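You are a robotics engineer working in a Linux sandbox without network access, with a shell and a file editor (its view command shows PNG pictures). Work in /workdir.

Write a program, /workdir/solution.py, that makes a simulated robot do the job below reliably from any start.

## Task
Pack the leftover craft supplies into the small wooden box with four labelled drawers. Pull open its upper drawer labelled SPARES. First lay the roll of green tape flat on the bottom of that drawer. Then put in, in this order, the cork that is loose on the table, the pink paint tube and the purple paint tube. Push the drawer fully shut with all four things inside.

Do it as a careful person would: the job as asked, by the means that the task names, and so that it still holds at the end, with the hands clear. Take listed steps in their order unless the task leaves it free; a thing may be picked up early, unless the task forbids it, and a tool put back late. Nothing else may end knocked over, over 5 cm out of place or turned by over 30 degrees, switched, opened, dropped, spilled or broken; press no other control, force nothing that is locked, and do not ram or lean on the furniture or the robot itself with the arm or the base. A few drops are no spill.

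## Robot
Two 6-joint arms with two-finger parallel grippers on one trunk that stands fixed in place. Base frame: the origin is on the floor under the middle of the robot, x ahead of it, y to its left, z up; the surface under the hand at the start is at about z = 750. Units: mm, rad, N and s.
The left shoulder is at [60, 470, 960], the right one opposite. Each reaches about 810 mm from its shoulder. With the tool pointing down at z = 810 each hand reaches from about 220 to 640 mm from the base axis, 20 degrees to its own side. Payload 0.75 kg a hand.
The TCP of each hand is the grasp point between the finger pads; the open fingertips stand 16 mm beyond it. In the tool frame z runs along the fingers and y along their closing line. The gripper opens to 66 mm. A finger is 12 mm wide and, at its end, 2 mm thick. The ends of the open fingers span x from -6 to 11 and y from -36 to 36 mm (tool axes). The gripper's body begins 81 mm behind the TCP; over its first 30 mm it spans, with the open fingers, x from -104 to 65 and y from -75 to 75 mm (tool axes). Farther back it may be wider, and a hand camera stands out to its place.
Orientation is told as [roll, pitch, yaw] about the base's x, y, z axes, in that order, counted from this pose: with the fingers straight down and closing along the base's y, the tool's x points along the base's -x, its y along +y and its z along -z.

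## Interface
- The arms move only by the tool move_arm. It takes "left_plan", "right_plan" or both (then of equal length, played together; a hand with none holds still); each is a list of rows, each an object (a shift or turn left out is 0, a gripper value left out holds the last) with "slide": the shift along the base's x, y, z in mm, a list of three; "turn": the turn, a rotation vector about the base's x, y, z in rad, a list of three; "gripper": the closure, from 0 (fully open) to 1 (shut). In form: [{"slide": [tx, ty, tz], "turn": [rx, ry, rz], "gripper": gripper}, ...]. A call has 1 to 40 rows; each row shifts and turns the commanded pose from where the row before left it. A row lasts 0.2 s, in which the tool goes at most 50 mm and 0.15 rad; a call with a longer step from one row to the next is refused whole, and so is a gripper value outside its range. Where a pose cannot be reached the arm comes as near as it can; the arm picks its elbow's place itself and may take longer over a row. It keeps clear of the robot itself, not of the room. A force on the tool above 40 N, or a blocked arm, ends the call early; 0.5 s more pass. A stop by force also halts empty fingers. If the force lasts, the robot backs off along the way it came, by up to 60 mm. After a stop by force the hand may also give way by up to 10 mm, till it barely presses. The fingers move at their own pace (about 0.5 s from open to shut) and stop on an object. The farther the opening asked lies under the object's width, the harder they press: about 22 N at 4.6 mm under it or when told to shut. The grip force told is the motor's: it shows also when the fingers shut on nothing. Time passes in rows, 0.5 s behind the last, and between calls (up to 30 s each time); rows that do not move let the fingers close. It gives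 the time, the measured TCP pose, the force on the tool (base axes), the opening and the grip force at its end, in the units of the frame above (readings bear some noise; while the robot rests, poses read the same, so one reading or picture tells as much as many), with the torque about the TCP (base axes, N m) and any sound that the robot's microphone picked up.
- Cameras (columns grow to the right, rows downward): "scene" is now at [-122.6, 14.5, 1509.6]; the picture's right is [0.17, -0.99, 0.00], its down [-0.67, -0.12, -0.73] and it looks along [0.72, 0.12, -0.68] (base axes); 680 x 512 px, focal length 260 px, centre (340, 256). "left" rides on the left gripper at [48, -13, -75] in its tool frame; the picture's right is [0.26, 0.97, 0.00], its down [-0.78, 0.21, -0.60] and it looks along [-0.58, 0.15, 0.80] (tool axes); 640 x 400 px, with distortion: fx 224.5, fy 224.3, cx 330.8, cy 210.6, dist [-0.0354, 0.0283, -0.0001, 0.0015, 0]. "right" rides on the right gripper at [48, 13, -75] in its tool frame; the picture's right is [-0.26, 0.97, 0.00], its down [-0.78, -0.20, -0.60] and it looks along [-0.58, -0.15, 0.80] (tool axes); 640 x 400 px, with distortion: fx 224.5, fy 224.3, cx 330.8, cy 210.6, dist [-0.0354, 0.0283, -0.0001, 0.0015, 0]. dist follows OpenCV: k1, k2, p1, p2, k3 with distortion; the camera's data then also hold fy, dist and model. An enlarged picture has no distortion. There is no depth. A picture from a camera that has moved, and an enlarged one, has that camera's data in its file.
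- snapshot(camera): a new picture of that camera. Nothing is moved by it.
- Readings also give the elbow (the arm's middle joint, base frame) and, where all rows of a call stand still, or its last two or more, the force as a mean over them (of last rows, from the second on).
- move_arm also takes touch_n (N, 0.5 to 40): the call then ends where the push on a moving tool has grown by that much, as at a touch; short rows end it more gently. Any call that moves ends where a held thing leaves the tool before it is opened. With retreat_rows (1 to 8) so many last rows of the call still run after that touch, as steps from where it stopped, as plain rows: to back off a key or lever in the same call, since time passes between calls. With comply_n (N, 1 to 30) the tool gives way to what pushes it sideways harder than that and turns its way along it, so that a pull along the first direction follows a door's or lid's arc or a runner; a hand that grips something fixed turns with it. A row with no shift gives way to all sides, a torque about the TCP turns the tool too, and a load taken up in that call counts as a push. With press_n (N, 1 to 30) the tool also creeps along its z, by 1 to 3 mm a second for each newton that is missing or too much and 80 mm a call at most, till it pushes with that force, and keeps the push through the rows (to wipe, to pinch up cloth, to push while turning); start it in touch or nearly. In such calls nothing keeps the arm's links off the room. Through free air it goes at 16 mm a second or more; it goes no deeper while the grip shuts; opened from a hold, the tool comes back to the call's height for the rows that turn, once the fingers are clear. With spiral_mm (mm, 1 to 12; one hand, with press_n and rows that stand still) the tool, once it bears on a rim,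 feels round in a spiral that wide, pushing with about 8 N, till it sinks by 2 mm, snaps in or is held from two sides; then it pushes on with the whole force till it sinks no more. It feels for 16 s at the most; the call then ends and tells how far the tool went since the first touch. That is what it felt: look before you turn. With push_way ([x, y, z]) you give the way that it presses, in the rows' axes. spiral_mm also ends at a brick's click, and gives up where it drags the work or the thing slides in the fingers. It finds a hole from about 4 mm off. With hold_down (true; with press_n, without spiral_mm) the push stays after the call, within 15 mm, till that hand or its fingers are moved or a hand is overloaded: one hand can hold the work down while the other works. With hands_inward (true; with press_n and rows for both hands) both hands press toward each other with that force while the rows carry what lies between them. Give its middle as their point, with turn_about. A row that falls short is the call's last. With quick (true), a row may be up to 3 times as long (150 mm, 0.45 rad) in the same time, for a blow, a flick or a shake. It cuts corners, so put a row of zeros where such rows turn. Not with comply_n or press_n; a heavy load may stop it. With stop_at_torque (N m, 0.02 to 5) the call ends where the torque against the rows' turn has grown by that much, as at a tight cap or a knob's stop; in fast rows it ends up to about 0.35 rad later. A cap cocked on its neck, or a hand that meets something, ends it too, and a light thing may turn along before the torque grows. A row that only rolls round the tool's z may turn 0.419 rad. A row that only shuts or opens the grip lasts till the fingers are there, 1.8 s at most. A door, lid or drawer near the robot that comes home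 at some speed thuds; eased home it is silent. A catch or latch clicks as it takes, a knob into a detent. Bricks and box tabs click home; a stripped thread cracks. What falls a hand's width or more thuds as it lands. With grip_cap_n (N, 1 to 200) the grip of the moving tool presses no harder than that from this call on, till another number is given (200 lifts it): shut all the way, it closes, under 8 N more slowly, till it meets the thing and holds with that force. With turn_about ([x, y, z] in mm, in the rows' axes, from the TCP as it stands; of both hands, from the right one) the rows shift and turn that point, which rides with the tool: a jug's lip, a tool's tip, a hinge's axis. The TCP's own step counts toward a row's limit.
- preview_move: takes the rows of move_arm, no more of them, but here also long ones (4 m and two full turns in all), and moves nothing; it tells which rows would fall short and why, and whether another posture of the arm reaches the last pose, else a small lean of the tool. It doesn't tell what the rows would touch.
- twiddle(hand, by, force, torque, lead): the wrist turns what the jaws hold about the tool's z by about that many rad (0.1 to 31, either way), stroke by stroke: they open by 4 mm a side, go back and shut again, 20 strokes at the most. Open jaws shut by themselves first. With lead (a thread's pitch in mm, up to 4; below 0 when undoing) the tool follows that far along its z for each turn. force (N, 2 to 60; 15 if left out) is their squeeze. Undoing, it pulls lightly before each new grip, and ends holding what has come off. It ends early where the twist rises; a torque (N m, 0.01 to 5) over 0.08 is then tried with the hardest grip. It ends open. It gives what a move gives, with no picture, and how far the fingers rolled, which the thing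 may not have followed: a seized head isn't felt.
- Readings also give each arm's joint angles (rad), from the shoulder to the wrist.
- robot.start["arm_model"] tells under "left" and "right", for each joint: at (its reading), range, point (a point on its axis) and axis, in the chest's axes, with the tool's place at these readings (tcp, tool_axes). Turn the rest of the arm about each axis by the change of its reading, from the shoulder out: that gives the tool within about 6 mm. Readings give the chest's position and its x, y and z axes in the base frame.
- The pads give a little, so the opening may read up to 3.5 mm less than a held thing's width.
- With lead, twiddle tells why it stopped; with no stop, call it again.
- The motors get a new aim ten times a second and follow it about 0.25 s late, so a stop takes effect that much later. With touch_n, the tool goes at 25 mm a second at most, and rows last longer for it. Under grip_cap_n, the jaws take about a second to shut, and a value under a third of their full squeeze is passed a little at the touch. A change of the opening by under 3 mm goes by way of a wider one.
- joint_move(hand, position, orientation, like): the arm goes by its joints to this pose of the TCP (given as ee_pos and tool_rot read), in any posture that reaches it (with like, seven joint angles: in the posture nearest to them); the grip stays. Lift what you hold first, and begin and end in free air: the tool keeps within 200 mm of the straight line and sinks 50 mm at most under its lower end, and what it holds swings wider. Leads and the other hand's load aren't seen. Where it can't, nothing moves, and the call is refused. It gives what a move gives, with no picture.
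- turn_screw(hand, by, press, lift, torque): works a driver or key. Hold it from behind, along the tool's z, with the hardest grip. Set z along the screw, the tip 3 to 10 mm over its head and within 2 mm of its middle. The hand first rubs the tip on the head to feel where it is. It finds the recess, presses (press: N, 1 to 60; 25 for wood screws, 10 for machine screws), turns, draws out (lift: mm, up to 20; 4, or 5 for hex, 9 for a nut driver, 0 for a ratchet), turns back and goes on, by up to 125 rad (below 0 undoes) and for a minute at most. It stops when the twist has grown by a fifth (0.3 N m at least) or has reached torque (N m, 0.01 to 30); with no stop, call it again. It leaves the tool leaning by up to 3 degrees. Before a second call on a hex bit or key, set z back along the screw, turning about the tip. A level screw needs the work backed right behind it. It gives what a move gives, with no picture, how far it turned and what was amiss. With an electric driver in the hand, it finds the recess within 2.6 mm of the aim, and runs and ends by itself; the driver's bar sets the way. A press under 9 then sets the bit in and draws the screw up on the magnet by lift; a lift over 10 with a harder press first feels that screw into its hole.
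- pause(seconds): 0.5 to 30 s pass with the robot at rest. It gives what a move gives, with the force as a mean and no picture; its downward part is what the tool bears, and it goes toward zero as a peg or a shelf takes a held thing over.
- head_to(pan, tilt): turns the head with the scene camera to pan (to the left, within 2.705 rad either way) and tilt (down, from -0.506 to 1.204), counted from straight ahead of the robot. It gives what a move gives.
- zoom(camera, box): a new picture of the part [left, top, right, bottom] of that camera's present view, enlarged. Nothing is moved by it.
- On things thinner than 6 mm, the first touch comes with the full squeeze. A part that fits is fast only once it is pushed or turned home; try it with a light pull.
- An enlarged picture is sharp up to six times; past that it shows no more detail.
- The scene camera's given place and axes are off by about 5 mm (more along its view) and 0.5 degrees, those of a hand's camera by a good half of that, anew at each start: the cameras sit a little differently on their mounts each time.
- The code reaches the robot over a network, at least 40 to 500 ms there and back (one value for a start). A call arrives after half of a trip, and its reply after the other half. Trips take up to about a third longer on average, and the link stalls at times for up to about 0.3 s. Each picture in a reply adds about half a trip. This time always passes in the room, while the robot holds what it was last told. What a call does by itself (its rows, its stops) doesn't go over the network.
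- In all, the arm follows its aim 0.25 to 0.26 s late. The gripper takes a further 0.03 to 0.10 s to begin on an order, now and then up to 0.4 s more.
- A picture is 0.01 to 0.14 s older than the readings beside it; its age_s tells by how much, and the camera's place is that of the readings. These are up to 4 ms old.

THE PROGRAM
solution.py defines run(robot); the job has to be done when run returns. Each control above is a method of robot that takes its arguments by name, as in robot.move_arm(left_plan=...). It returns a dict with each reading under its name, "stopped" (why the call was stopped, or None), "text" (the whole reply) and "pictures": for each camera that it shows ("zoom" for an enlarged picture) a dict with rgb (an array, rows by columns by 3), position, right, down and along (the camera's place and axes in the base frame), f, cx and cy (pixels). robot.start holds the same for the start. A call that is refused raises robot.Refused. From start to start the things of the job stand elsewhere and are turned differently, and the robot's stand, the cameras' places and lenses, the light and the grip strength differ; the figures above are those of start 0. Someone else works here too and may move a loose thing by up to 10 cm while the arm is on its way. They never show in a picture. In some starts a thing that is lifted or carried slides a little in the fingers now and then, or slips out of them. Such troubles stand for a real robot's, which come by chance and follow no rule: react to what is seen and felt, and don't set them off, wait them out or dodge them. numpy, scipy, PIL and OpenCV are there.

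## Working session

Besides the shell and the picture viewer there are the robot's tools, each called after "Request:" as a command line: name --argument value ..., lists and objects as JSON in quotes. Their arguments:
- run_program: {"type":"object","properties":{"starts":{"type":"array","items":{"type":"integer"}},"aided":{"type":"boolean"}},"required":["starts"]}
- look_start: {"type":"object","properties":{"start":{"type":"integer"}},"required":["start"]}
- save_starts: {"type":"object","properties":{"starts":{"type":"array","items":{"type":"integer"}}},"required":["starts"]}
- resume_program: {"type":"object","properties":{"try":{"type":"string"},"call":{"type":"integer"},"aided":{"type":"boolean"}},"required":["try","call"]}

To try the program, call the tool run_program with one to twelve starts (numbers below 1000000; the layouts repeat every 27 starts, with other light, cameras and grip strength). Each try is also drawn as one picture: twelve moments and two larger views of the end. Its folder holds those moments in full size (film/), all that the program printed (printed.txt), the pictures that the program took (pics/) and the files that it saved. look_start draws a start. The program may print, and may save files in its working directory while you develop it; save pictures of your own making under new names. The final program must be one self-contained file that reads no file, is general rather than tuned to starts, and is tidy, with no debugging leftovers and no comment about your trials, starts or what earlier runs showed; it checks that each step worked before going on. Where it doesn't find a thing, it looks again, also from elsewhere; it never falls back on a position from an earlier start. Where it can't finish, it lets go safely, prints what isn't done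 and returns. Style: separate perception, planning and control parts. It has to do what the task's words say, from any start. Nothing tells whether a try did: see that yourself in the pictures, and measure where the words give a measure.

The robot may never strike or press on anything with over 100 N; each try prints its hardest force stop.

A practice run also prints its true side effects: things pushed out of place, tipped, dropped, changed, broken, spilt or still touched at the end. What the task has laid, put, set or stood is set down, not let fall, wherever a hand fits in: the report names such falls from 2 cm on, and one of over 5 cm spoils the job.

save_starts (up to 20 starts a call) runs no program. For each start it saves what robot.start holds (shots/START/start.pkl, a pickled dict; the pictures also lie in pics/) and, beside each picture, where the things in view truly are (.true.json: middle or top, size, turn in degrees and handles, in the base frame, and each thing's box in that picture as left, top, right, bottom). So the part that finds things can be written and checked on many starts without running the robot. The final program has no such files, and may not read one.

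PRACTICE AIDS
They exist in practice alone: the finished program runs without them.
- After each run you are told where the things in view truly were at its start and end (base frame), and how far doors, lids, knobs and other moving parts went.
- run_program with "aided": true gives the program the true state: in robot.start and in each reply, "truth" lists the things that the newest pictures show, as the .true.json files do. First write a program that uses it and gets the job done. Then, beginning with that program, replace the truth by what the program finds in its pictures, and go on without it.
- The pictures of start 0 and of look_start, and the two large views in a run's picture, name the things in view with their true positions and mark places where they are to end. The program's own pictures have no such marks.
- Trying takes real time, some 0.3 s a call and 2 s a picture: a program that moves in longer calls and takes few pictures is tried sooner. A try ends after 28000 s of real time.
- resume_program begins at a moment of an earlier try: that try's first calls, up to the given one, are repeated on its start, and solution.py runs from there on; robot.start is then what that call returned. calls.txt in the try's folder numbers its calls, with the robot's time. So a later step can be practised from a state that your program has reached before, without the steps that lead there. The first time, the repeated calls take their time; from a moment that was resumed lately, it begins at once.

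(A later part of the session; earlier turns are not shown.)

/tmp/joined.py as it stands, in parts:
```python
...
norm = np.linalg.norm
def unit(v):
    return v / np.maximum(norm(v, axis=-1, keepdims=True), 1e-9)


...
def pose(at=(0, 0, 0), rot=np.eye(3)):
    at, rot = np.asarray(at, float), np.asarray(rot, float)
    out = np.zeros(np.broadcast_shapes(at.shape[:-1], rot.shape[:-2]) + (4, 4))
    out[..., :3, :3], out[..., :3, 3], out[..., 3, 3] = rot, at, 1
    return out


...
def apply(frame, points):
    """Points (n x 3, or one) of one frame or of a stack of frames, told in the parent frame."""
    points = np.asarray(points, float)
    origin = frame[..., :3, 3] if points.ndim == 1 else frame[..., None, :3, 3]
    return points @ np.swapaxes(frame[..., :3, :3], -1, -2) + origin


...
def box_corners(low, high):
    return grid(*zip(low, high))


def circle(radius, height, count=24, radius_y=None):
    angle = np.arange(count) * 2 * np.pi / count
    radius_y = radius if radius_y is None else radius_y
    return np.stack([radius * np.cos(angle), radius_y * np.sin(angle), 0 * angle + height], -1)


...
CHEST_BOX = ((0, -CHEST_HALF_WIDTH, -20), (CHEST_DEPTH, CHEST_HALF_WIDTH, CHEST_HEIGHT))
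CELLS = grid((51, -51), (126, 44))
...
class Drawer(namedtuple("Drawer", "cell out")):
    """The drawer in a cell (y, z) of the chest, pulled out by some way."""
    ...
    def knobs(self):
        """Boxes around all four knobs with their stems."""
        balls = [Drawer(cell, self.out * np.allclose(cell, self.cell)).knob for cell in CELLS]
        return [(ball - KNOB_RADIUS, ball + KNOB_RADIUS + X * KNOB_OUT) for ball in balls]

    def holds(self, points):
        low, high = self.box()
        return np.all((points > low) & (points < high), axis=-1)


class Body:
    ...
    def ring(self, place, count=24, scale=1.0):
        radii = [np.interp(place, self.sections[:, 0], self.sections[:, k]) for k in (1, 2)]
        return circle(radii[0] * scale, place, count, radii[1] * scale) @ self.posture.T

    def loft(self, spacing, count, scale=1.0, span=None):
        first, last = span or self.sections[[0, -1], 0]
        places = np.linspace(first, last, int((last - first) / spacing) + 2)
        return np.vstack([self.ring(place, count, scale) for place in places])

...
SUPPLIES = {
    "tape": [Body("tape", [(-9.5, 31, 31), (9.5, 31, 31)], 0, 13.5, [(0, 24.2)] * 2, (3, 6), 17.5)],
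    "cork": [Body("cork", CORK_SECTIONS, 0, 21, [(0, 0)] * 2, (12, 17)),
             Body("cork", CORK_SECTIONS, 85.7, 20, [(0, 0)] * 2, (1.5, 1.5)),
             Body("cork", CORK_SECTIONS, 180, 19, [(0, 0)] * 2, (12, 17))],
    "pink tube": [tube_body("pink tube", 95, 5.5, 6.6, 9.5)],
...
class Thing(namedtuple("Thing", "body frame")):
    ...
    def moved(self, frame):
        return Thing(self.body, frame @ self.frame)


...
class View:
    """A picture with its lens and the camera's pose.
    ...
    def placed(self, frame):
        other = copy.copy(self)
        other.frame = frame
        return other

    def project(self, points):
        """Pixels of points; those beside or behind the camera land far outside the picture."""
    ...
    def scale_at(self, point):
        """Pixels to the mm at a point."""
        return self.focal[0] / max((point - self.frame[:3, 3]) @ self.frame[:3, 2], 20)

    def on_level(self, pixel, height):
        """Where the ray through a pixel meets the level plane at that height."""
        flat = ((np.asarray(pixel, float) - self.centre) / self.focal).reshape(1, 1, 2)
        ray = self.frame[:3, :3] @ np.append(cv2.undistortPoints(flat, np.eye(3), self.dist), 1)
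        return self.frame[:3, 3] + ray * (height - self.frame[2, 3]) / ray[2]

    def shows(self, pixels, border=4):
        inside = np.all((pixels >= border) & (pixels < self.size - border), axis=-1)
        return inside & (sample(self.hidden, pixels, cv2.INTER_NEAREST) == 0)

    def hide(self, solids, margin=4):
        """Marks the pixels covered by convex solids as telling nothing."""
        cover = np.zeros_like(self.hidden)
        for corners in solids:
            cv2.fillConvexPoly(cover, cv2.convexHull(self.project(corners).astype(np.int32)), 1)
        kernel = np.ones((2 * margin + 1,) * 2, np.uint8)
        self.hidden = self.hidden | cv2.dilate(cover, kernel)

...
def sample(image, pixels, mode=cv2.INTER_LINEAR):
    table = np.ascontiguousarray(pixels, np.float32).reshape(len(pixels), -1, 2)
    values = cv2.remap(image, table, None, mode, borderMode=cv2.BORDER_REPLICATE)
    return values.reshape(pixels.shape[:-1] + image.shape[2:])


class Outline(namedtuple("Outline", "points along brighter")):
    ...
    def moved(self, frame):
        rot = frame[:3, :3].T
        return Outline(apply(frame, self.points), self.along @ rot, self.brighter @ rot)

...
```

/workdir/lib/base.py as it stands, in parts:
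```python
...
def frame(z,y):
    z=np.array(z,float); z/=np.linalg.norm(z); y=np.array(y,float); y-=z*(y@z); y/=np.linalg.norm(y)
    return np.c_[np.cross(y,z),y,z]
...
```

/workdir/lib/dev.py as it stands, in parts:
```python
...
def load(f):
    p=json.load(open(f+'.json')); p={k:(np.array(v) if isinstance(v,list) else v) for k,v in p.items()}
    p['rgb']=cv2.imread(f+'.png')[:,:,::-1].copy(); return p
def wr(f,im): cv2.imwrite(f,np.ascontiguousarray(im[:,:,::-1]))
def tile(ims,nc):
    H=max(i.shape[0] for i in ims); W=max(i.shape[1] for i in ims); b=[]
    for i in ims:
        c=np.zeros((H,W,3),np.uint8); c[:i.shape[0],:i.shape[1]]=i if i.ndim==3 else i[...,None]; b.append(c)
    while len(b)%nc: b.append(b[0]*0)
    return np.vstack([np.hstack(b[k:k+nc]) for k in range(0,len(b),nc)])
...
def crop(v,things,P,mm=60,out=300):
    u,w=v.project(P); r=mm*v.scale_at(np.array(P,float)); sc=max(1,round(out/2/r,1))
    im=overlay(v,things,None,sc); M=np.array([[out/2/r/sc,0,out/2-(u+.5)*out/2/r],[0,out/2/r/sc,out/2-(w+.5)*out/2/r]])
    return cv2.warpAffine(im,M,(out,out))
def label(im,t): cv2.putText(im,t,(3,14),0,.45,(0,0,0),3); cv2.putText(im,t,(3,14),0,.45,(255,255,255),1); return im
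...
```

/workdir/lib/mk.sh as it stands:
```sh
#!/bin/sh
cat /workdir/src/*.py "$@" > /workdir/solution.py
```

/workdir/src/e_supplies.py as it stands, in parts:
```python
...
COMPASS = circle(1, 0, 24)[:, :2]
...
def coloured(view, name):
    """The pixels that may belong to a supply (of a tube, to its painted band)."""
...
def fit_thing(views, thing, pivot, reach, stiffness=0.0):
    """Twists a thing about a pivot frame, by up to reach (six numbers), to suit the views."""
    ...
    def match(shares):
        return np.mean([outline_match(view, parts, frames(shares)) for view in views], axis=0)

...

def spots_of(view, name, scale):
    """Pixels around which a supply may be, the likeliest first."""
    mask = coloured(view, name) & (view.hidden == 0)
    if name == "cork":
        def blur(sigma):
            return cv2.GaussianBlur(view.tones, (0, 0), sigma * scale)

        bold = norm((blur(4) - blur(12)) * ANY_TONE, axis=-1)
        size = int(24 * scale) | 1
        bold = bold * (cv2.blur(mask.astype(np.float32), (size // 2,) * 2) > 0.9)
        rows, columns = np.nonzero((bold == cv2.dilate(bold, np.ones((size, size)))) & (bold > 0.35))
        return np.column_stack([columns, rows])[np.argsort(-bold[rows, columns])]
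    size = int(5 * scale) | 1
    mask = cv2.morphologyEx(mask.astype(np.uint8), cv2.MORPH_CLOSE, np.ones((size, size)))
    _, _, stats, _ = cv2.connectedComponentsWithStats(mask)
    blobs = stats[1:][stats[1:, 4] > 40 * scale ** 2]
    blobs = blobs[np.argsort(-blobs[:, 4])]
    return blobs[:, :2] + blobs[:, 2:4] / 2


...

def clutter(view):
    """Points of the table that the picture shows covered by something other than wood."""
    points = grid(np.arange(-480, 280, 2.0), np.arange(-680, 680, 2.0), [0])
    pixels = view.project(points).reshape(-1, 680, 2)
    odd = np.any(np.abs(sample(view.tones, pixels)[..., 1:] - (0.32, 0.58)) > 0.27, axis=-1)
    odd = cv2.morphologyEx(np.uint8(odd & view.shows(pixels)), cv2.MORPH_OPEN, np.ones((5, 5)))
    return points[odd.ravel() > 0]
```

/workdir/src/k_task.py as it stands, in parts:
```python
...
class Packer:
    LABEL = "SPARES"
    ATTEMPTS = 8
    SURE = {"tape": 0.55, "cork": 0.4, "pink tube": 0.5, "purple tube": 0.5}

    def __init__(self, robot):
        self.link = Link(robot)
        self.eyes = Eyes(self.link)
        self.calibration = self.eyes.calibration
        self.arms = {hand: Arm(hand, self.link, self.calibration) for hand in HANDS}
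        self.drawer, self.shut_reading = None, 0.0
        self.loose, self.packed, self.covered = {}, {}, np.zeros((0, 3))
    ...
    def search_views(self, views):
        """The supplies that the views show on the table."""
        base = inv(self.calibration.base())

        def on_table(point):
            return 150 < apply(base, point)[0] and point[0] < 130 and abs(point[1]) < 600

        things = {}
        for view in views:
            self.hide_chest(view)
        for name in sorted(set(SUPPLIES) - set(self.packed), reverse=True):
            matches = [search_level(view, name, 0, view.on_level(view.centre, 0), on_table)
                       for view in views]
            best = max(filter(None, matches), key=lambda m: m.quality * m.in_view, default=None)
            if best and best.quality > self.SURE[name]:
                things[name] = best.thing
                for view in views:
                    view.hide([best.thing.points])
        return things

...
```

```bash
cd /workdir && cat >> lib/dev.py <<'E'
def view_of(e):
    p=dict(e['pic']); p['rgb']=cv2.imdecode(e['rgb'],1); return View(p).placed(e['frame'])
def thing_of(s): return None if s is None else Thing(SUPPLIES[s[0]][s[1]],s[2])
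TN={'tape':'insulating tape','cork':'bottle cork','pink tube':'pink paint tube','purple tube':'purple paint tube'}
def true_at(truth,name):
    d={t['name']:t for t in (truth or [])}
    if TN[name] not in d: return None
    return np.array(d[TN[name]]['centre'],float)
def chest_true(truth):
    d={t['name']:t for t in truth}; c=np.array(d['spares drawer']['centre'],float); return np.array([c[0]-64+d['spares drawer']['now'],c[1]+51,750])
E
cat > /tmp/t1.py <<'E'
exec(open('lib/dev.py').read())
ims=[]
for d in sorted(glob.glob('runs/014_*')):
    L,T=pickle.load(open(d+'/log.pkl','rb'))
    c=true_at(T,'cork')-chest_true(T)
    for i in (2,4):
        v=view_of(L[i]); ims.append(label(crop(v,[],c,45,200),d[-7:]+' %.1f'%v.scale_at(c)))
    v=view_of(L[4])
    pts=np.array([c+[0,0,16],c+[-10,0,4],c+[-10,0,-8],c+[0,35,-16],c+[0,-35,-16]])
    t=sample(cv2.GaussianBlur(v.tones,(0,0),2),v.project(pts)); print(d[-7:],(t[:3]-t[3:].mean(0)).ravel(),t[3:].mean(0))
wr('view/a.png',tile(ims,6))
E
python /tmp/t1.py
```

```text
start10 [ 0.04 -0.05 -0.13 -0.37  0.12  0.09 -0.73  0.09  0.06] [5.21 0.35 0.56]
start12 [-0.05 -0.02 -0.11 -0.49  0.1   0.06 -0.85  0.1   0.06] [5.27 0.28 0.54]
start14 [ 0.05 -0.05 -0.14 -0.39  0.1   0.09 -0.78  0.08  0.06] [5.19 0.32 0.57]
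start15 [ 0.03 -0.05 -0.12 -0.39  0.1   0.08 -0.78  0.08  0.06] [5.13 0.36 0.59]
start17 [ 0.03 -0.06 -0.13 -0.29  0.06  0.09 -0.67  0.05  0.05] [4.8  0.39 0.6 ]
start19 [-0.04  0.   -0.1  -0.49  0.15  0.08 -0.87  0.13  0.06] [5.36 0.28 0.55]
_start2 [-0.06 -0.03 -0.12 -0.5   0.12  0.08 -0.87  0.1   0.06] [5.3  0.31 0.59]
start23 [-0.06 -0.02 -0.09 -0.58  0.11  0.08 -0.96  0.09  0.07] [5.2  0.32 0.57]
start24 [-0.02 -0.05 -0.14 -0.36  0.08  0.07 -0.74  0.06  0.05] [5.03 0.37 0.6 ]
start26 [ 0.02 -0.03 -0.11 -0.41  0.13  0.12 -0.8   0.13  0.09] [5.26 0.26 0.53]
_start4 [ 0.07 -0.07 -0.16 -0.25  0.08  0.04 -0.63  0.05  0.01] [4.94 0.37 0.6 ]
_start6 [-0.06 -0.02 -0.1  -0.53  0.14  0.12 -0.89  0.13  0.1 ] [5.23 0.34 0.57]
```

View /workdir/view/a.png

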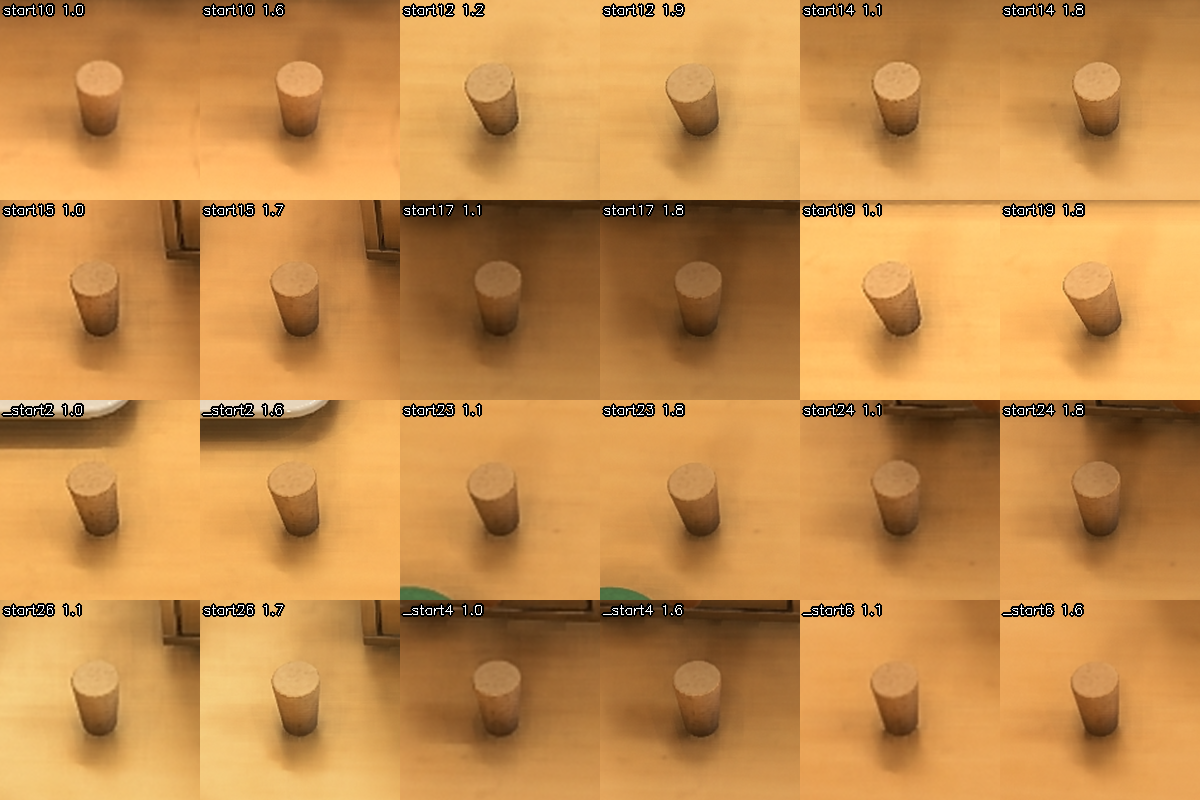

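```bash
cd /workdir && python - <<'E'
s=open('src/e_supplies.py').read()
old=s[s.index("def spots_of"):s.index("def clutter")]
new='''def cork_likeness(view, thing):
    """How well the shading suits a cork on wood: paler where it faces up, dark at its foot."""
    body, rot = thing.body, thing.frame[:3, :3] @ thing.body.posture
    first, last = body.sections[[0, -1], 0]
    side = body.loft(6, 12, span=(first + 3, last - 3))
    points = apply(thing.frame, np.vstack([side, body.ring(first, 12, 0.5), body.ring(last, 12, 0.5)]))
    normals = np.vstack([np.tile(circle(1, 0, 12), (len(side) // 12, 1)), [-Z] * 12, [Z] * 12]) @ rot.T
    sight = unit(view.frame[:3, 3] - points)
    seen = (np.sum(normals * sight, axis=1) > 0.3) & view.shows(view.project(points))
    pixels = view.project(thing.points)
    around = pixels[(pixels @ COMPASS.T).argmax(axis=0)] + 7 * view.scale_at(points[0]) * COMPASS
    around = around[view.shows(around)]
    if seen.sum() < 8 or len(around) < 8:
        return 0.0
    up = np.clip(normals[seen, 2:], 0, 1)
    upright = np.array([-1.05, 0.1, 0.08]) + np.outer(points[seen, 2], 0.031 * X)
    expected = up * (0, -0.04, -0.12) + (1 - up) * upright
    outside = sample(view.tones, around)
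    wood = np.median(outside, axis=0)

    def agreement(errors):
        return np.mean(np.exp(-np.sum((errors / (0.35, 0.12, 0.12)) ** 2, axis=1)))

    inside = sample(view.tones, view.project(points[seen])) - wood
    return agreement(outside - wood) * agreement(inside - expected)


def spots_of(view, name, scale):
    """Pixels around which a supply may be, the likeliest first."""
    mask = coloured(view, name)
    if name == "cork":
        def blur(image, sigma):
            return cv2.GaussianBlur(image.astype(np.float32), (0, 0), sigma * scale)

        known, size = view.hidden == 0, int(24 * scale) | 1
        dark = blur(view.light * known, 14) / (blur(known, 14) + 1e-6) - blur(view.light, 3.5)
        dark *= known & (blur(mask, 3.5) > 0.9)
        dark *= blur(mask | ~known, 14) ** 4
        rows, columns = np.nonzero((dark == cv2.dilate(dark, np.ones((size, size)))) & (dark > 0.08))
        return np.column_stack([columns, rows])[np.argsort(-dark[rows, columns])]
    size = int(5 * scale) | 1
    mask = np.uint8(mask & (view.hidden == 0))
    mask = cv2.morphologyEx(mask, cv2.MORPH_CLOSE, np.ones((size, size)))
    _, _, stats, _ = cv2.connectedComponentsWithStats(mask)
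    blobs = stats[1:][stats[1:, 4] > 40 * scale ** 2]
    blobs = blobs[np.argsort(-blobs[:, 4])]
    return blobs[:, :2] + blobs[:, 2:4] / 2


def search_level(view, name, level, centre, allowed):
    """The best match for a supply that rests on a level, where allowed(point) holds."""
    bodies = SUPPLIES[name]
    spots = [view.on_level(pixel, level + bodies[0].height)
             for pixel in spots_of(view, name, view.scale_at(centre))]
    best = None
    for spot in [spot for spot in spots if allowed(spot)][:8]:
        for body in bodies:
            pivot = pose(view.on_level(view.project(spot), level + body.height))
            band = X * 17 if "tube" in name else np.zeros(3)
            reach = 8 if "tube" in name else 18
            found = fit_thing([view], Thing(body, pivot @ pose(band)), pivot,
                              (reach, reach, 0, 0, 0, 0 if body.round else 3.6))
            if name == "cork":
                shading = cork_likeness(view, found.thing.moved(pose(-Z * level)) if level else found.thing)
                found = found._replace(quality=np.sqrt(max(found.quality, 0) * shading))
            if found.in_view > 0.4 and (best is None or found.quality > best.quality):
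                best = found
    return best


'''
s=s.replace(old,new)
s=s.replace("cork_likeness(view, found.thing.moved(pose(-Z * level)) if level else found.thing)","cork_likeness(view, found.thing)")
s=s.replace("np.outer(points[seen, 2], 0.031 * X)","np.outer(points[seen, 2] - points[:, 2].min(), 0.031 * X)")
open('src/e_supplies.py','w').write(s)
E
cat > /tmp/t1.py <<'E'
exec(open('lib/dev.py').read())
import time
for d in sorted(glob.glob('runs/014_*'))[int(sys.argv[1])::2]:
    L,T=pickle.load(open(d+'/log.pkl','rb'))
    o=chest_true(T); vs=[view_of(L[i]) for i in (2,3)]
    dr=Drawer(CELLS[2],0.)
    for v in vs: v.hide([np.maximum(box_corners(*b),(-999,-999,0)) for b in [CHEST_BOX]+dr.knobs()])
    ok=lambda p:150<p[0]+o[0] and p[0]<130 and abs(p[1])<600
    t=time.time(); out=d[-7:]
    for n in ['tape','purple tube','pink tube','cork']:
        ms=[search_level(v,n,0,v.on_level(v.centre,0),ok) for v in vs]
        b=max(filter(None,ms),key=lambda m:m.quality*m.in_view)
        out+=' | %s %.2f %s'%(n[:4],b.quality,np.round(b.thing.frame[:2,3]-(true_at(T,n)-o)[:2],1))
        if n=='cork':
            sp=[vs[0].on_level(p,16) for p in spots_of(vs[0],n,1.1)]; sp=[p for p in sp if ok(p)]
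            out+=' posture %d rank %d/%d'%(SUPPLIES[n].index(b.thing.body),np.argmin([norm(p-b.thing.frame[:3,3]) for p in sp]),len(sp))
        for v in vs: v.hide([b.thing.points])
    ms=[search_level(v,'cork',0,v.on_level(v.centre,0),ok) for v in vs]
    print(out,'next',[m and round(m.quality,2) for m in ms],'%.0fs'%(time.time()-t))
E
export OMP_NUM_THREADS=1; python /tmp/t1.py 0 & python /tmp/t1.py 1; wait
```

```text
start10 | tape 0.80 [-1.4  1.6] | purp 0.70 [-3.6 -1.8] | pink 0.71 [-4.3 -1.4] | cork 0.59 [-0.7  0.1] posture 0 rank 1/35 next [np.float64(0.24), np.float64(0.17)] 15s
start14 | tape 0.77 [-1.5  1.8] | purp 0.72 [-3.4 -1.9] | pink 0.73 [-4.1 -1.4] | cork 0.60 [-0.9  0.2] posture 0 rank 0/31 next [np.float64(0.19), np.float64(0.27)] 14s
start17 | tape 0.78 [-1.5  2.1] | purp 0.71 [-2.4 -1.6] | pink 0.72 [-4.2 -1.2] | cork 0.48 [-0.8  0.2] posture 0 rank 1/37 next [np.float64(0.33), np.float64(0.37)] 15s
_start2 | tape 0.85 [-1.1  2.2] | purp 0.73 [-3.6 -1.6] | pink 0.73 [-4.3 -1.3] | cork 0.60 [-0.8  1.7] posture 0 rank 0/33 next [np.float64(0.36), np.float64(0.39)] 15s
start24 | tape 0.82 [-1.1  1.8] | purp 0.72 [-2.4 -1.6] | pink 0.71 [-4.1 -1.3] | cork 0.56 [-0.6  0.1] posture 0 rank 1/31 next [np.float64(0.22), np.float64(0.23)] 15s
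_start4 | tape 0.79 [-1.6  1.2] | purp 0.70 [-3.5 -2. ] | pink 0.72 [-4.2 -1.6] | cork 0.46 [-0.8  0.1] posture 0 rank 2/36 next [np.float64(0.32), np.float64(0.22)] 16s
start12 | tape 0.80 [-1.3  1.2] | purp 0.74 [-2.3 -1.7] | pink 0.73 [-4.  -1.2] | cork 0.63 [-1.3  2.1] posture 0 rank 1/28 next [np.float64(0.38), np.float64(0.24)] 14s
start15 | tape 0.77 [-1.4  1.4] | purp 0.73 [-3.5 -1.7] | pink 0.72 [-4.1 -1.3] | cork 0.61 [-0.8  1.4] posture 0 rank 1/30 next [np.float64(0.42), np.float64(0.27)] 15s
start19 | tape 0.81 [-1.5  1.8] | purp 0.72 [-3.5 -1.8] | pink 0.73 [-4.3 -1.4] | cork 0.59 [-1.   1.9] posture 0 rank 2/31 next [np.float64(0.36), np.float64(0.29)] 14s
start23 | tape 0.80 [-1.4  1.6] | purp 0.70 [-3.5 -1.9] | pink 0.73 [-4.2 -1.4] | cork 0.60 [-1.2  1.3] posture 0 rank 0/40 next [np.float64(0.2), np.float64(0.27)] 18s
start26 | tape 0.79 [-1.1  1.4] | purp 0.72 [-3.6 -1.6] | pink 0.71 [-3.9 -1.1] | cork 0.61 [-0.8  1.4] posture 0 rank 0/26 next [np.float64(0.35), np.float64(0.22)] 14s
_start6 | tape 0.81 [-1.2  1.7] | purp 0.70 [-2.5 -1.9] | pink 0.71 [-4.  -1.4] | cork 0.62 [-0.6  0.5] posture 0 rank 0/32 next [np.float64(0.29), np.float64(0.21)] 15s
```

```bash
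cd /workdir && cat > /tmp/t1.py <<'E'
exec(open('lib/dev.py').read())
R=[]
for d in sorted(glob.glob('runs/014_*'))[int(sys.argv[1])::2]:
    L,T=pickle.load(open(d+'/log.pkl','rb'))
    o=chest_true(T); vs=[view_of(L[i]) for i in (2,3)]
    dr=Drawer(CELLS[2],0.)
    for v in vs: v.hide([np.maximum(box_corners(*b),(-999,-999,0)) for b in [CHEST_BOX]+dr.knobs()])
    ok=lambda p:150<p[0]+o[0] and p[0]<130 and abs(p[1])<600
    c=true_at(T,'cork')-o
    tp=Thing(SUPPLIES['tape'][0],pose(true_at(T,'tape')-o))
    for k,v in enumerate(vs):
        v.hide([tp.points])
        sp=[v.on_level(p,16) for p in spots_of(v,'cork',1.1)]; sp=[p for p in sp if ok(p)][:10]
        for p in sp:
            for bi,b in enumerate(SUPPLIES['cork']):
                pv=pose(v.on_level(v.project(p),b.height))
                f=fit_thing([v],Thing(b,pv),pv,(18,18,0,0,0,0 if b.round else 3.6))
                R.append((d,k+2,bi,f.thing.frame,f.quality,f.in_view,cork_likeness(v,f.thing),norm(f.thing.frame[:2,3]-c[:2])))
pickle.dump(R,open('/tmp/ck%s.pkl'%sys.argv[1],'wb'))
E
export OMP_NUM_THREADS=1; python /tmp/t1.py 0 & python /tmp/t1.py 1; wait
cat > /tmp/t2.py <<'E'
exec(open('lib/dev.py').read())
R=pickle.load(open('/tmp/ck0.pkl','rb'))+pickle.load(open('/tmp/ck1.pkl','rb'))
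T=[r for r in R if r[7]<4 and r[2]==0]; print([(round(float(r[4]),2),round(float(r[6]),2)) for r in T])
print('wrong posture',[(r[2],round(float(r[4]),2),round(float(r[6]),2)) for r in R if r[7]<20 and r[2]][:16])
F=sorted([r for r in R if r[7]>25 and r[5]>.4],key=lambda r:-r[4]*r[6])[:18]
ims=[]
for r in F:
    L,_=pickle.load(open(r[0]+'/log.pkl','rb')); v=view_of(L[r[1]])
    ims.append(label(crop(v,[Thing(SUPPLIES['cork'][r[2]],r[3])],r[3][:3,3],45,200),'%d %.2f %.2f %.2f'%(r[2],r[4],r[6],r[5])))
wr('view/a.png',tile(ims,6))
E
python /tmp/t2.py
```

```text
[(0.84, 0.41), (0.83, 0.39), (0.86, 0.42), (0.83, 0.24), (0.82, 0.28), (0.68, 0.54), (0.78, 0.4), (0.82, 0.26), (0.7, 0.56), (0.71, 0.53), (0.71, 0.49), (0.64, 0.57), (0.69, 0.53), (0.64, 0.6)]
wrong posture [(1, 0.76, 0.33), (2, 0.66, 0.35), (1, 0.74, 0.36), (2, 0.63, 0.33), (1, 0.69, 0.3), (2, 0.68, 0.29), (1, 0.73, 0.25), (2, 0.66, 0.22), (1, 0.72, 0.24), (2, 0.67, 0.23), (1, 0.69, 0.45), (2, 0.57, 0.49), (1, 0.7, 0.32), (2, 0.66, 0.34), (1, 0.74, 0.23), (2, 0.63, 0.26)]
```

View /workdir/view/a.png

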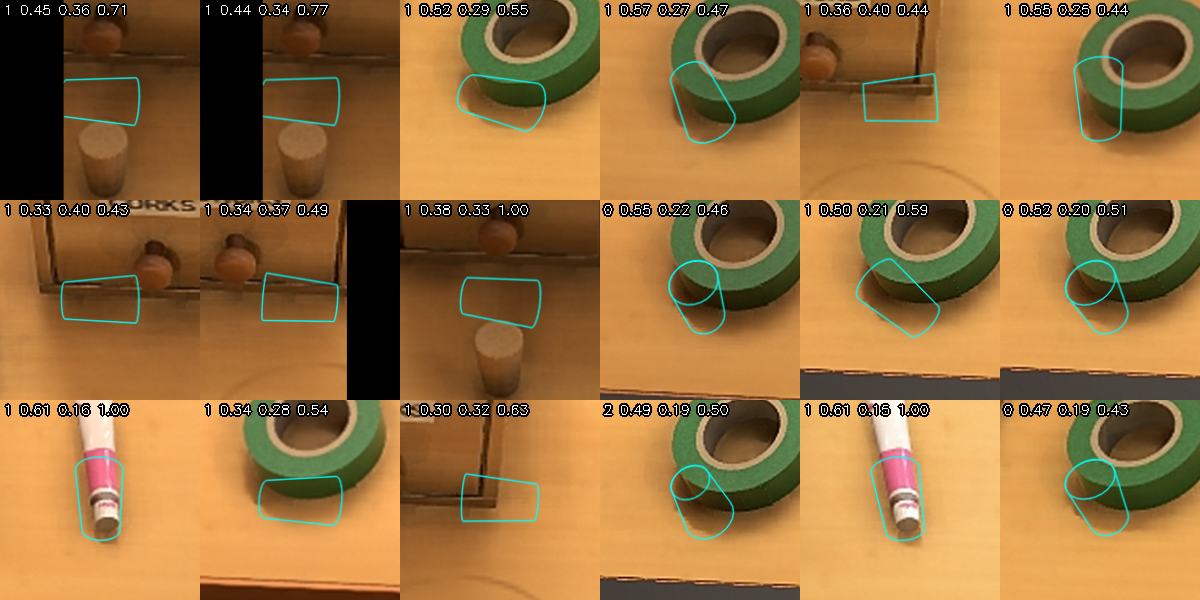

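```bash
cd /workdir && python - <<'E'
s=open('src/e_supplies.py').read()
old=s[s.index('''            if name == "cork":
                shading'''):s.index("def clutter")]
new='''            shading = min(1, 4 * cork_likeness(view, found.thing)) if name == "cork" else 1
            matches.append(found._replace(quality=found.quality * found.in_view * shading))
    return max(matches, key=lambda match: match.quality, default=None)


'''
s=s.replace(old,new).replace("    best = None\n    for spot in [spot","    matches = []\n    for spot in [spot")
open('src/e_supplies.py','w').write(s)
s=open('src/k_task.py').read()
s=s.replace("key=lambda m: m.quality * m.in_view, default=None)","key=lambda match: match.quality, default=None)").replace('"cork": 0.4,','"cork": 0.48,')
open('src/k_task.py','w').write(s)
E
cat > /tmp/t2.py <<'E'
exec(open('lib/dev.py').read())
L=pickle.load(open('runs/013_start8/log.pkl','rb'))
print([(i,e['n'],e['tag'],e['cam']) for i,e in enumerate(L)][14:])
ims=[]
for e in L:
    if e['n'] in (57,65,76,78):
        v=view_of(e); ims.append(label(v.rgb.copy(),e['tag']))
wr('view/a.png',tile(ims,2))
E
python /tmp/t2.py; lib/mk.sh lib/trace.py
```

```text
[(14, 33, 'track_chest<survey', 'zoom'), (15, 34, 'survey<open_drawer', 'zoom'), (16, 35, 'survey<open_drawer', 'zoom'), (17, 47, 'track_chest<survey', 'zoom'), (18, 48, 'survey<open_drawer', 'zoom'), (19, 49, 'survey<open_drawer', 'zoom'), (20, 52, 'look_at<take', 'left'), (21, 57, 'look_at<take', 'left'), (22, 63, 'look_in_hand<stow', 'left'), (23, 65, 'look_in_hand<stow', 'left'), (24, 76, 'look_in_drawer<stow', 'left'), (25, 78, 'track_chest<survey', 'zoom'), (26, 79, 'survey<open_drawer', 'zoom'), (27, 80, 'survey<open_drawer', 'zoom')]
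```

View /workdir/view/a.png

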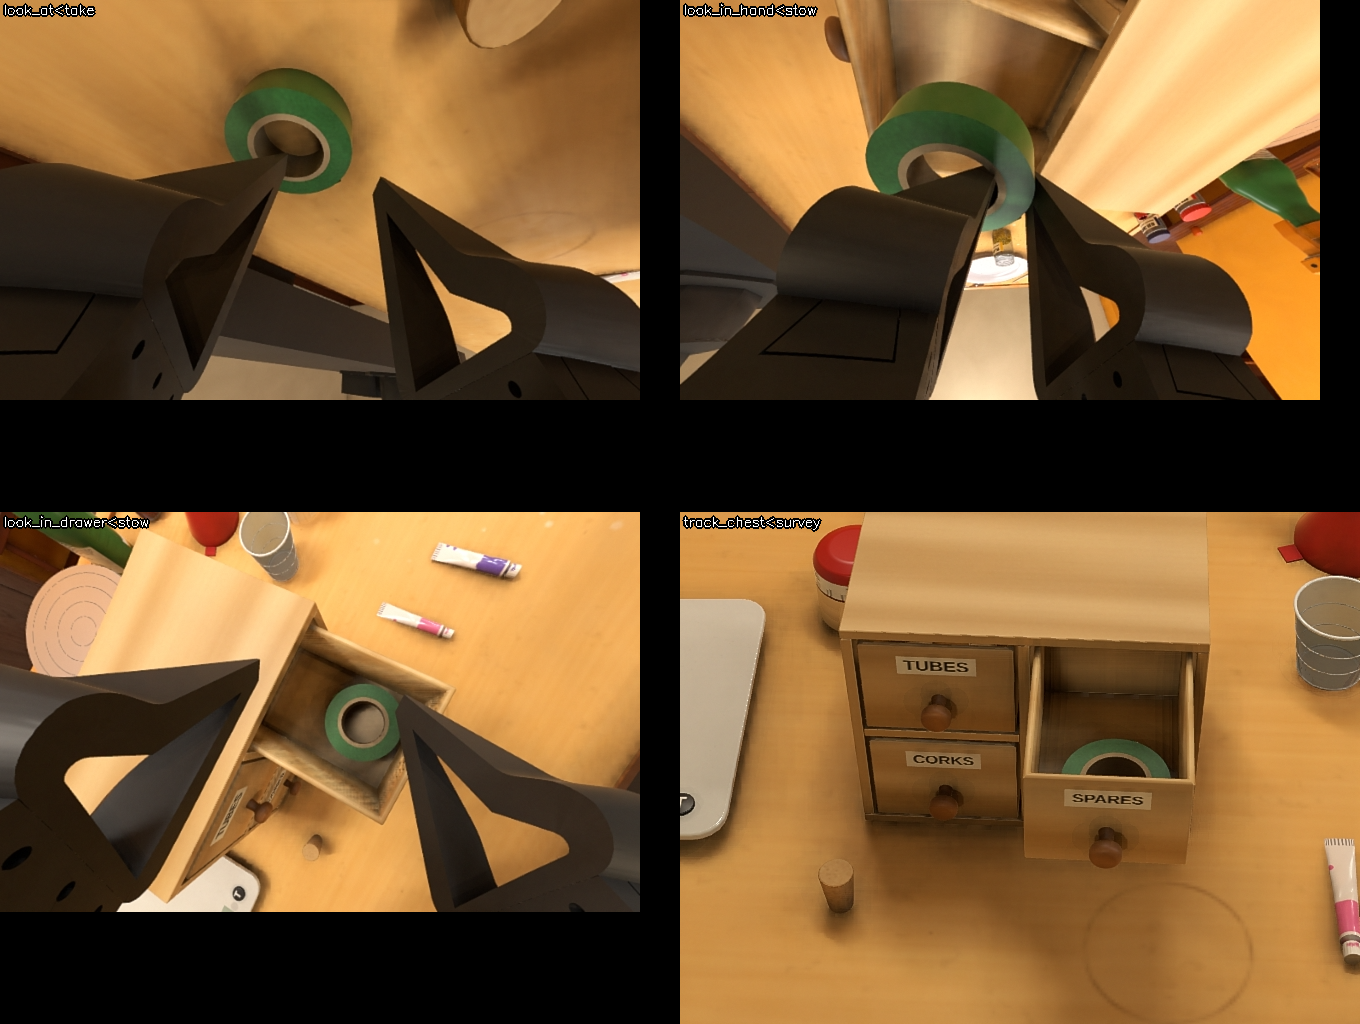

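Request:
run_program --starts '[8,10,23,12]' --aided true

```text
start 8: the program ran to its end; ended at 382 s after 180 calls; force stops 0; side effects: none; picture: runs/015_start8/film.png
truly, at the start (base frame, mm): spares drawer middle [544.0, -1.0, 867.0], slid to 0.0 (shut 0.0, open 95.0); insulating tape middle [326.0, 160.0, 759.0], turned 12.0 degrees; bottle cork middle [414.0, 161.0, 766.0], turned 160.0 degrees; pink paint tube middle [434.0, -149.0, 754.0], turned -90.0 degrees; purple paint tube middle [403.0, -240.0, 755.0], turned -90.0 degrees; tubes drawer middle [544.0, 101.0, 867.0], slid to 0.0 (shut 0.0, open 95.0); pink paint tube cap middle [390.0, -149.0, 757.0], turned -90.0 degrees; purple paint tube cap middle [359.0, -240.0, 758.0], turned -90.0 degrees; mini drawer chest middle [550.0, 50.0, 835.0], turned -90.0 degrees; corks drawer middle [544.0, 101.0, 785.0], slid to 0.0 (shut 0.0, open 95.0); kitchen scale tare button middle [472.0, 270.0, 769.0], slid to -0.0 (shut 0.0, open 2.0); sticks drawer middle [544.0, -1.0, 785.0], slid to 0.0 (shut 0.0, open 95.0)
truly, at the end (base frame, mm): spares drawer middle [544.0, 0.0, 867.0], slid to -0.0 (shut 0.0, open 95.0); insulating tape middle [552.0, -5.0, 854.0], turned 43.0 degrees; bottle cork middle [545.0, -3.0, 860.0], turned 170.0 degrees; pink paint tube middle [517.0, 3.0, 852.0], turned 169.0 degrees; purple paint tube middle [478.0, -130.0, 755.0], turned -166.0 degrees; yellow sand jar middle [575.0, -385.0, 789.0], turned -98.0 degrees; yellow sand jar lid middle [495.0, -325.0, 755.0], turned -90.0 degrees; kitchen scale tare button middle [472.0, 270.0, 769.0], slid to -0.0 (shut 0.0, open 2.0); plate middle [604.0, -593.0, 761.0], turned -90.0 degrees
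truly, parts that move: spares drawer slides from 0 (shut) to 95 (open) mm: 0 at the start, 0 to 95 on the way, -0 at the end; tubes drawer slides from 0 (shut) to 95 (open) mm: 0 at the start, 0 to 0 on the way, 0 at the end; corks drawer slides from 0 (shut) to 95 (open) mm: 0 at the start, 0 to 0 on the way, 0 at the end; kitchen scale tare button slides from 0 (shut) to 2 (open) mm: -0 at the start, -0 to -0 on the way, -0 at the end; sticks drawer slides from 0 (shut) to 95 (open) mm: 0 at the start, 0 to 0 on the way, 0 at the end; dial turns from 0 (shut) to 355 (open) degrees: 0 at the start, 0 to 0 on the way, 0 at the end
real 690 s, cpu 77 s

start 10: the program ran to its end; ended at 365 s after 168 calls; force stops 1, the hardest at 40 N; side effects: none; picture: runs/015_start10/film.png
truly, at the start (base frame, mm): spares drawer middle [644.0, -1.0, 867.0], slid to 0.0 (shut 0.0, open 95.0); insulating tape middle [338.0, 231.0, 759.0], turned -48.0 degrees; bottle cork middle [495.0, 52.0, 766.0], turned 125.0 degrees; pink paint tube middle [534.0, -149.0, 754.0], turned -90.0 degrees; purple paint tube middle [504.0, -240.0, 755.0], turned -90.0 degrees; purple paint tube cap middle [459.0, -240.0, 758.0], turned -90.0 degrees; pink paint tube cap middle [490.0, -149.0, 757.0], turned -90.0 degrees; tubes drawer middle [644.0, 101.0, 867.0], slid to 0.0 (shut 0.0, open 95.0)
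truly, at the end (base frame, mm): spares drawer middle [552.0, 0.0, 867.0], slid to 91.5 (shut 0.0, open 95.0); insulating tape middle [552.0, -2.0, 854.0], turned 41.0 degrees; bottle cork middle [550.0, -4.0, 861.0], turned -165.0 degrees; pink paint tube middle [552.0, 17.0, 867.0], turned -76.0 degrees; purple paint tube middle [504.0, -240.0, 755.0], turned -90.0 degrees; purple paint tube cap middle [459.0, -240.0, 758.0], turned -90.0 degrees
truly, parts that move: spares drawer slides from 0 (shut) to 95 (open) mm: 0 at the start, 0 to 91.5 on the way, 91.5 at the end; tubes drawer slides from 0 (shut) to 95 (open) mm: 0 at the start, 0 to 0 on the way, 0 at the end; kitchen scale tare button slides from 0 (shut) to 2 (open) mm: -0 at the start, -0 to -0 on the way, -0 at the end; small-tools drawer slides from 0 (shut) to 320 (open) mm: 0 at the start, 0 to 0 on the way, 0 at the end; corks drawer slides from 0 (shut) to 95 (open) mm: 0 at the start, 0 to 0 on the way, 0 at the end; sticks drawer slides from 0 (shut) to 95 (open) mm: 0 at the start, 0 to 0 on the way, 0 at the end; dial turns from 0 (shut) to 355 (open) degrees: 0 at the start, 0 to 0 on the way, 0 at the end
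trying again: the cork is no longer where it was
129 STOPPED take<pack stopped in row 1 (right hand): the force on the tool passed its limit at 40 N (the readings are from after the stop); the commanded pose is now the measured one
trying again: stopped in row 1 (right hand): the force on the tool passed its limit at 40 N (the readings are from after the stop); the commanded pose is now the measured one
not done: the purple tube is out of reach
real 650 s, cpu 93 s

start 23: the program ran to its end; ended at 417 s after 170 calls; force stops 0; side effects: none; picture: runs/015_start23/film.png
truly, at the start (base frame, mm): spares drawer middle [644.0, 49.0, 867.0], slid to 0.0 (shut 0.0, open 95.0); insulating tape middle [317.0, 260.0, 759.0], turned 172.0 degrees; bottle cork middle [396.0, 234.0, 766.0], turned 126.0 degrees; pink paint tube middle [534.0, -99.0, 754.0], turned -90.0 degrees; purple paint tube middle [504.0, -190.0, 755.0], turned -90.0 degrees; purple paint tube cap middle [459.0, -190.0, 758.0], turned -90.0 degrees; pink paint tube cap middle [490.0, -99.0, 757.0], turned -90.0 degrees
truly, at the end (base frame, mm): spares drawer middle [551.0, 49.0, 867.0], slid to 92.9 (shut 0.0, open 95.0); insulating tape middle [540.0, 51.0, 854.0], turned -84.0 degrees; mini spares top [552.0, 49.0, 844.0], turned -90.0 degrees; bottle cork middle [539.0, 54.0, 861.0], turned -110.0 degrees; pink paint tube middle [548.0, 15.0, 852.0], turned -87.0 degrees; purple paint tube middle [342.0, 50.0, 755.0], turned -80.0 degrees
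truly, parts that move: spares drawer slides from 0 (shut) to 95 (open) mm: 0 at the start, 0 to 92.9 on the way, 92.9 at the end; tubes drawer slides from 0 (shut) to 95 (open) mm: 0 at the start, 0 to 0 on the way, 0 at the end; small-tools drawer slides from 0 (shut) to 320 (open) mm: 0 at the start, 0 to 0 on the way, 0 at the end; kitchen scale tare button slides from 0 (shut) to 2 (open) mm: -0 at the start, -0 to -0 on the way, -0 at the end; corks drawer slides from 0 (shut) to 95 (open) mm: 0 at the start, 0 to 0 on the way, 0 at the end; sticks drawer slides from 0 (shut) to 95 (open) mm: 0 at the start, 0 to 0 on the way, 0 at the end; dial turns from 0 (shut) to 355 (open) degrees: 0 at the start, 0 to 0 on the way, 0 at the end; paper drawer slides from 0 (shut) to 320 (open) mm: 0 at the start, 0 to 0 on the way, 0 at the end
trying again: the tape is no longer where it was
not done: the purple tube is out of reach
real 759 s, cpu 121 s

start 12: the program ran to its end; ended at 554 s after 260 calls; force stops 4, the hardest at 40 N; side effects: none; picture: runs/015_start12/film.png
truly, at the start (base frame, mm): spares drawer middle [594.0, -51.0, 867.0], slid to 0.0 (shut 0.0, open 95.0); insulating tape middle [346.0, 140.0, 759.0], turned 162.0 degrees; mini spares top [595.0, -51.0, 844.0], turned -90.0 degrees; bottle cork middle [361.0, 238.0, 766.0], turned -3.0 degrees; pink paint tube middle [484.0, -199.0, 754.0], turned -90.0 degrees; purple paint tube middle [453.0, -290.0, 755.0], turned -90.0 degrees; pink paint tube cap middle [440.0, -199.0, 757.0], turned -90.0 degrees; purple paint tube cap middle [409.0, -290.0, 758.0], turned -90.0 degrees; tubes drawer middle [594.0, 51.0, 867.0], slid to 0.0 (shut 0.0, open 95.0);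 kitchen scale tare button middle [522.0, 220.0, 769.0], slid to -0.0 (shut 0.0, open 2.0); mini drawer chest middle [600.0, 0.0, 835.0], turned -90.0 degrees
truly, at the end (base frame, mm): spares drawer middle [594.0, -50.0, 867.0], slid to -0.0 (shut 0.0, open 95.0); insulating tape middle [581.0, -57.0, 854.0], turned 88.0 degrees; bottle cork middle [581.0, -56.0, 861.0], turned 78.0 degrees; pink paint tube middle [606.0, -64.0, 867.0], turned 108.0 degrees; purple paint tube middle [598.0, -17.0, 851.0], turned 89.0 degrees; yellow sand jar lid middle [545.0, -375.0, 755.0], turned -90.0 degrees; yellow sand jar middle [625.0, -435.0, 789.0], turned -98.0 degrees
truly, parts that move: spares drawer slides from 0 (shut) to 95 (open) mm: 0 at the start, 0 to 93.2 on the way, -0 at the end; tubes drawer slides from 0 (shut) to 95 (open) mm: 0 at the start, 0 to 0 on the way, 0 at the end; kitchen scale tare button slides from 0 (shut) to 2 (open) mm: -0 at the start, -0 to -0 on the way, -0 at the end; corks drawer slides from 0 (shut) to 95 (open) mm: 0 at the start, 0 to 0 on the way, 0 at the end; sticks drawer slides from 0 (shut) to 95 (open) mm: 0 at the start, 0 to 0 on the way, 0 at the end; dial turns from 0 (shut) to 355 (open) degrees: 0 at the start, 0 to 0 on the way, 0 at the end
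122 STOPPED take<pack stopped in row 1 (right hand): the force on the tool passed its limit at 40 N (the readings are from after the stop); the commanded pose is now the measured one
trying again: stopped in row 1 (right hand): the force on the tool passed its limit at 40 N (the readings are from after the stop); the commanded pose is now the measured one
141 STOPPED take<pack stopped in row 1 (right hand): the force on the tool passed its limit at 40 N (the readings are from after the stop); the commanded pose is now the measured one
trying again: stopped in row 1 (right hand): the force on the tool passed its limit at 40 N (the readings are from after the stop); the commanded pose is now the measured one
159 STOPPED take<pack stopped in row 1 (right hand): the force on the tool passed its limit at 40 N (the readings are from after the stop); the commanded pose is now the measured one
trying again: stopped in row 1 (right hand): the force on the tool passed its limit at 40 N (the readings are from after the stop); the commanded pose is now the measured one
178 STOPPED take<pack stopped in row 1 (right hand): the force on the tool passed its limit at 40 N (the readings are from after the stop); the commanded pose is now the measured one
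trying again: stopped in row 1 (right hand): the force on the tool passed its limit at 40 N (the readings are from after the stop); the commanded pose is now the measured one
real 924 s, cpu 100 s
```

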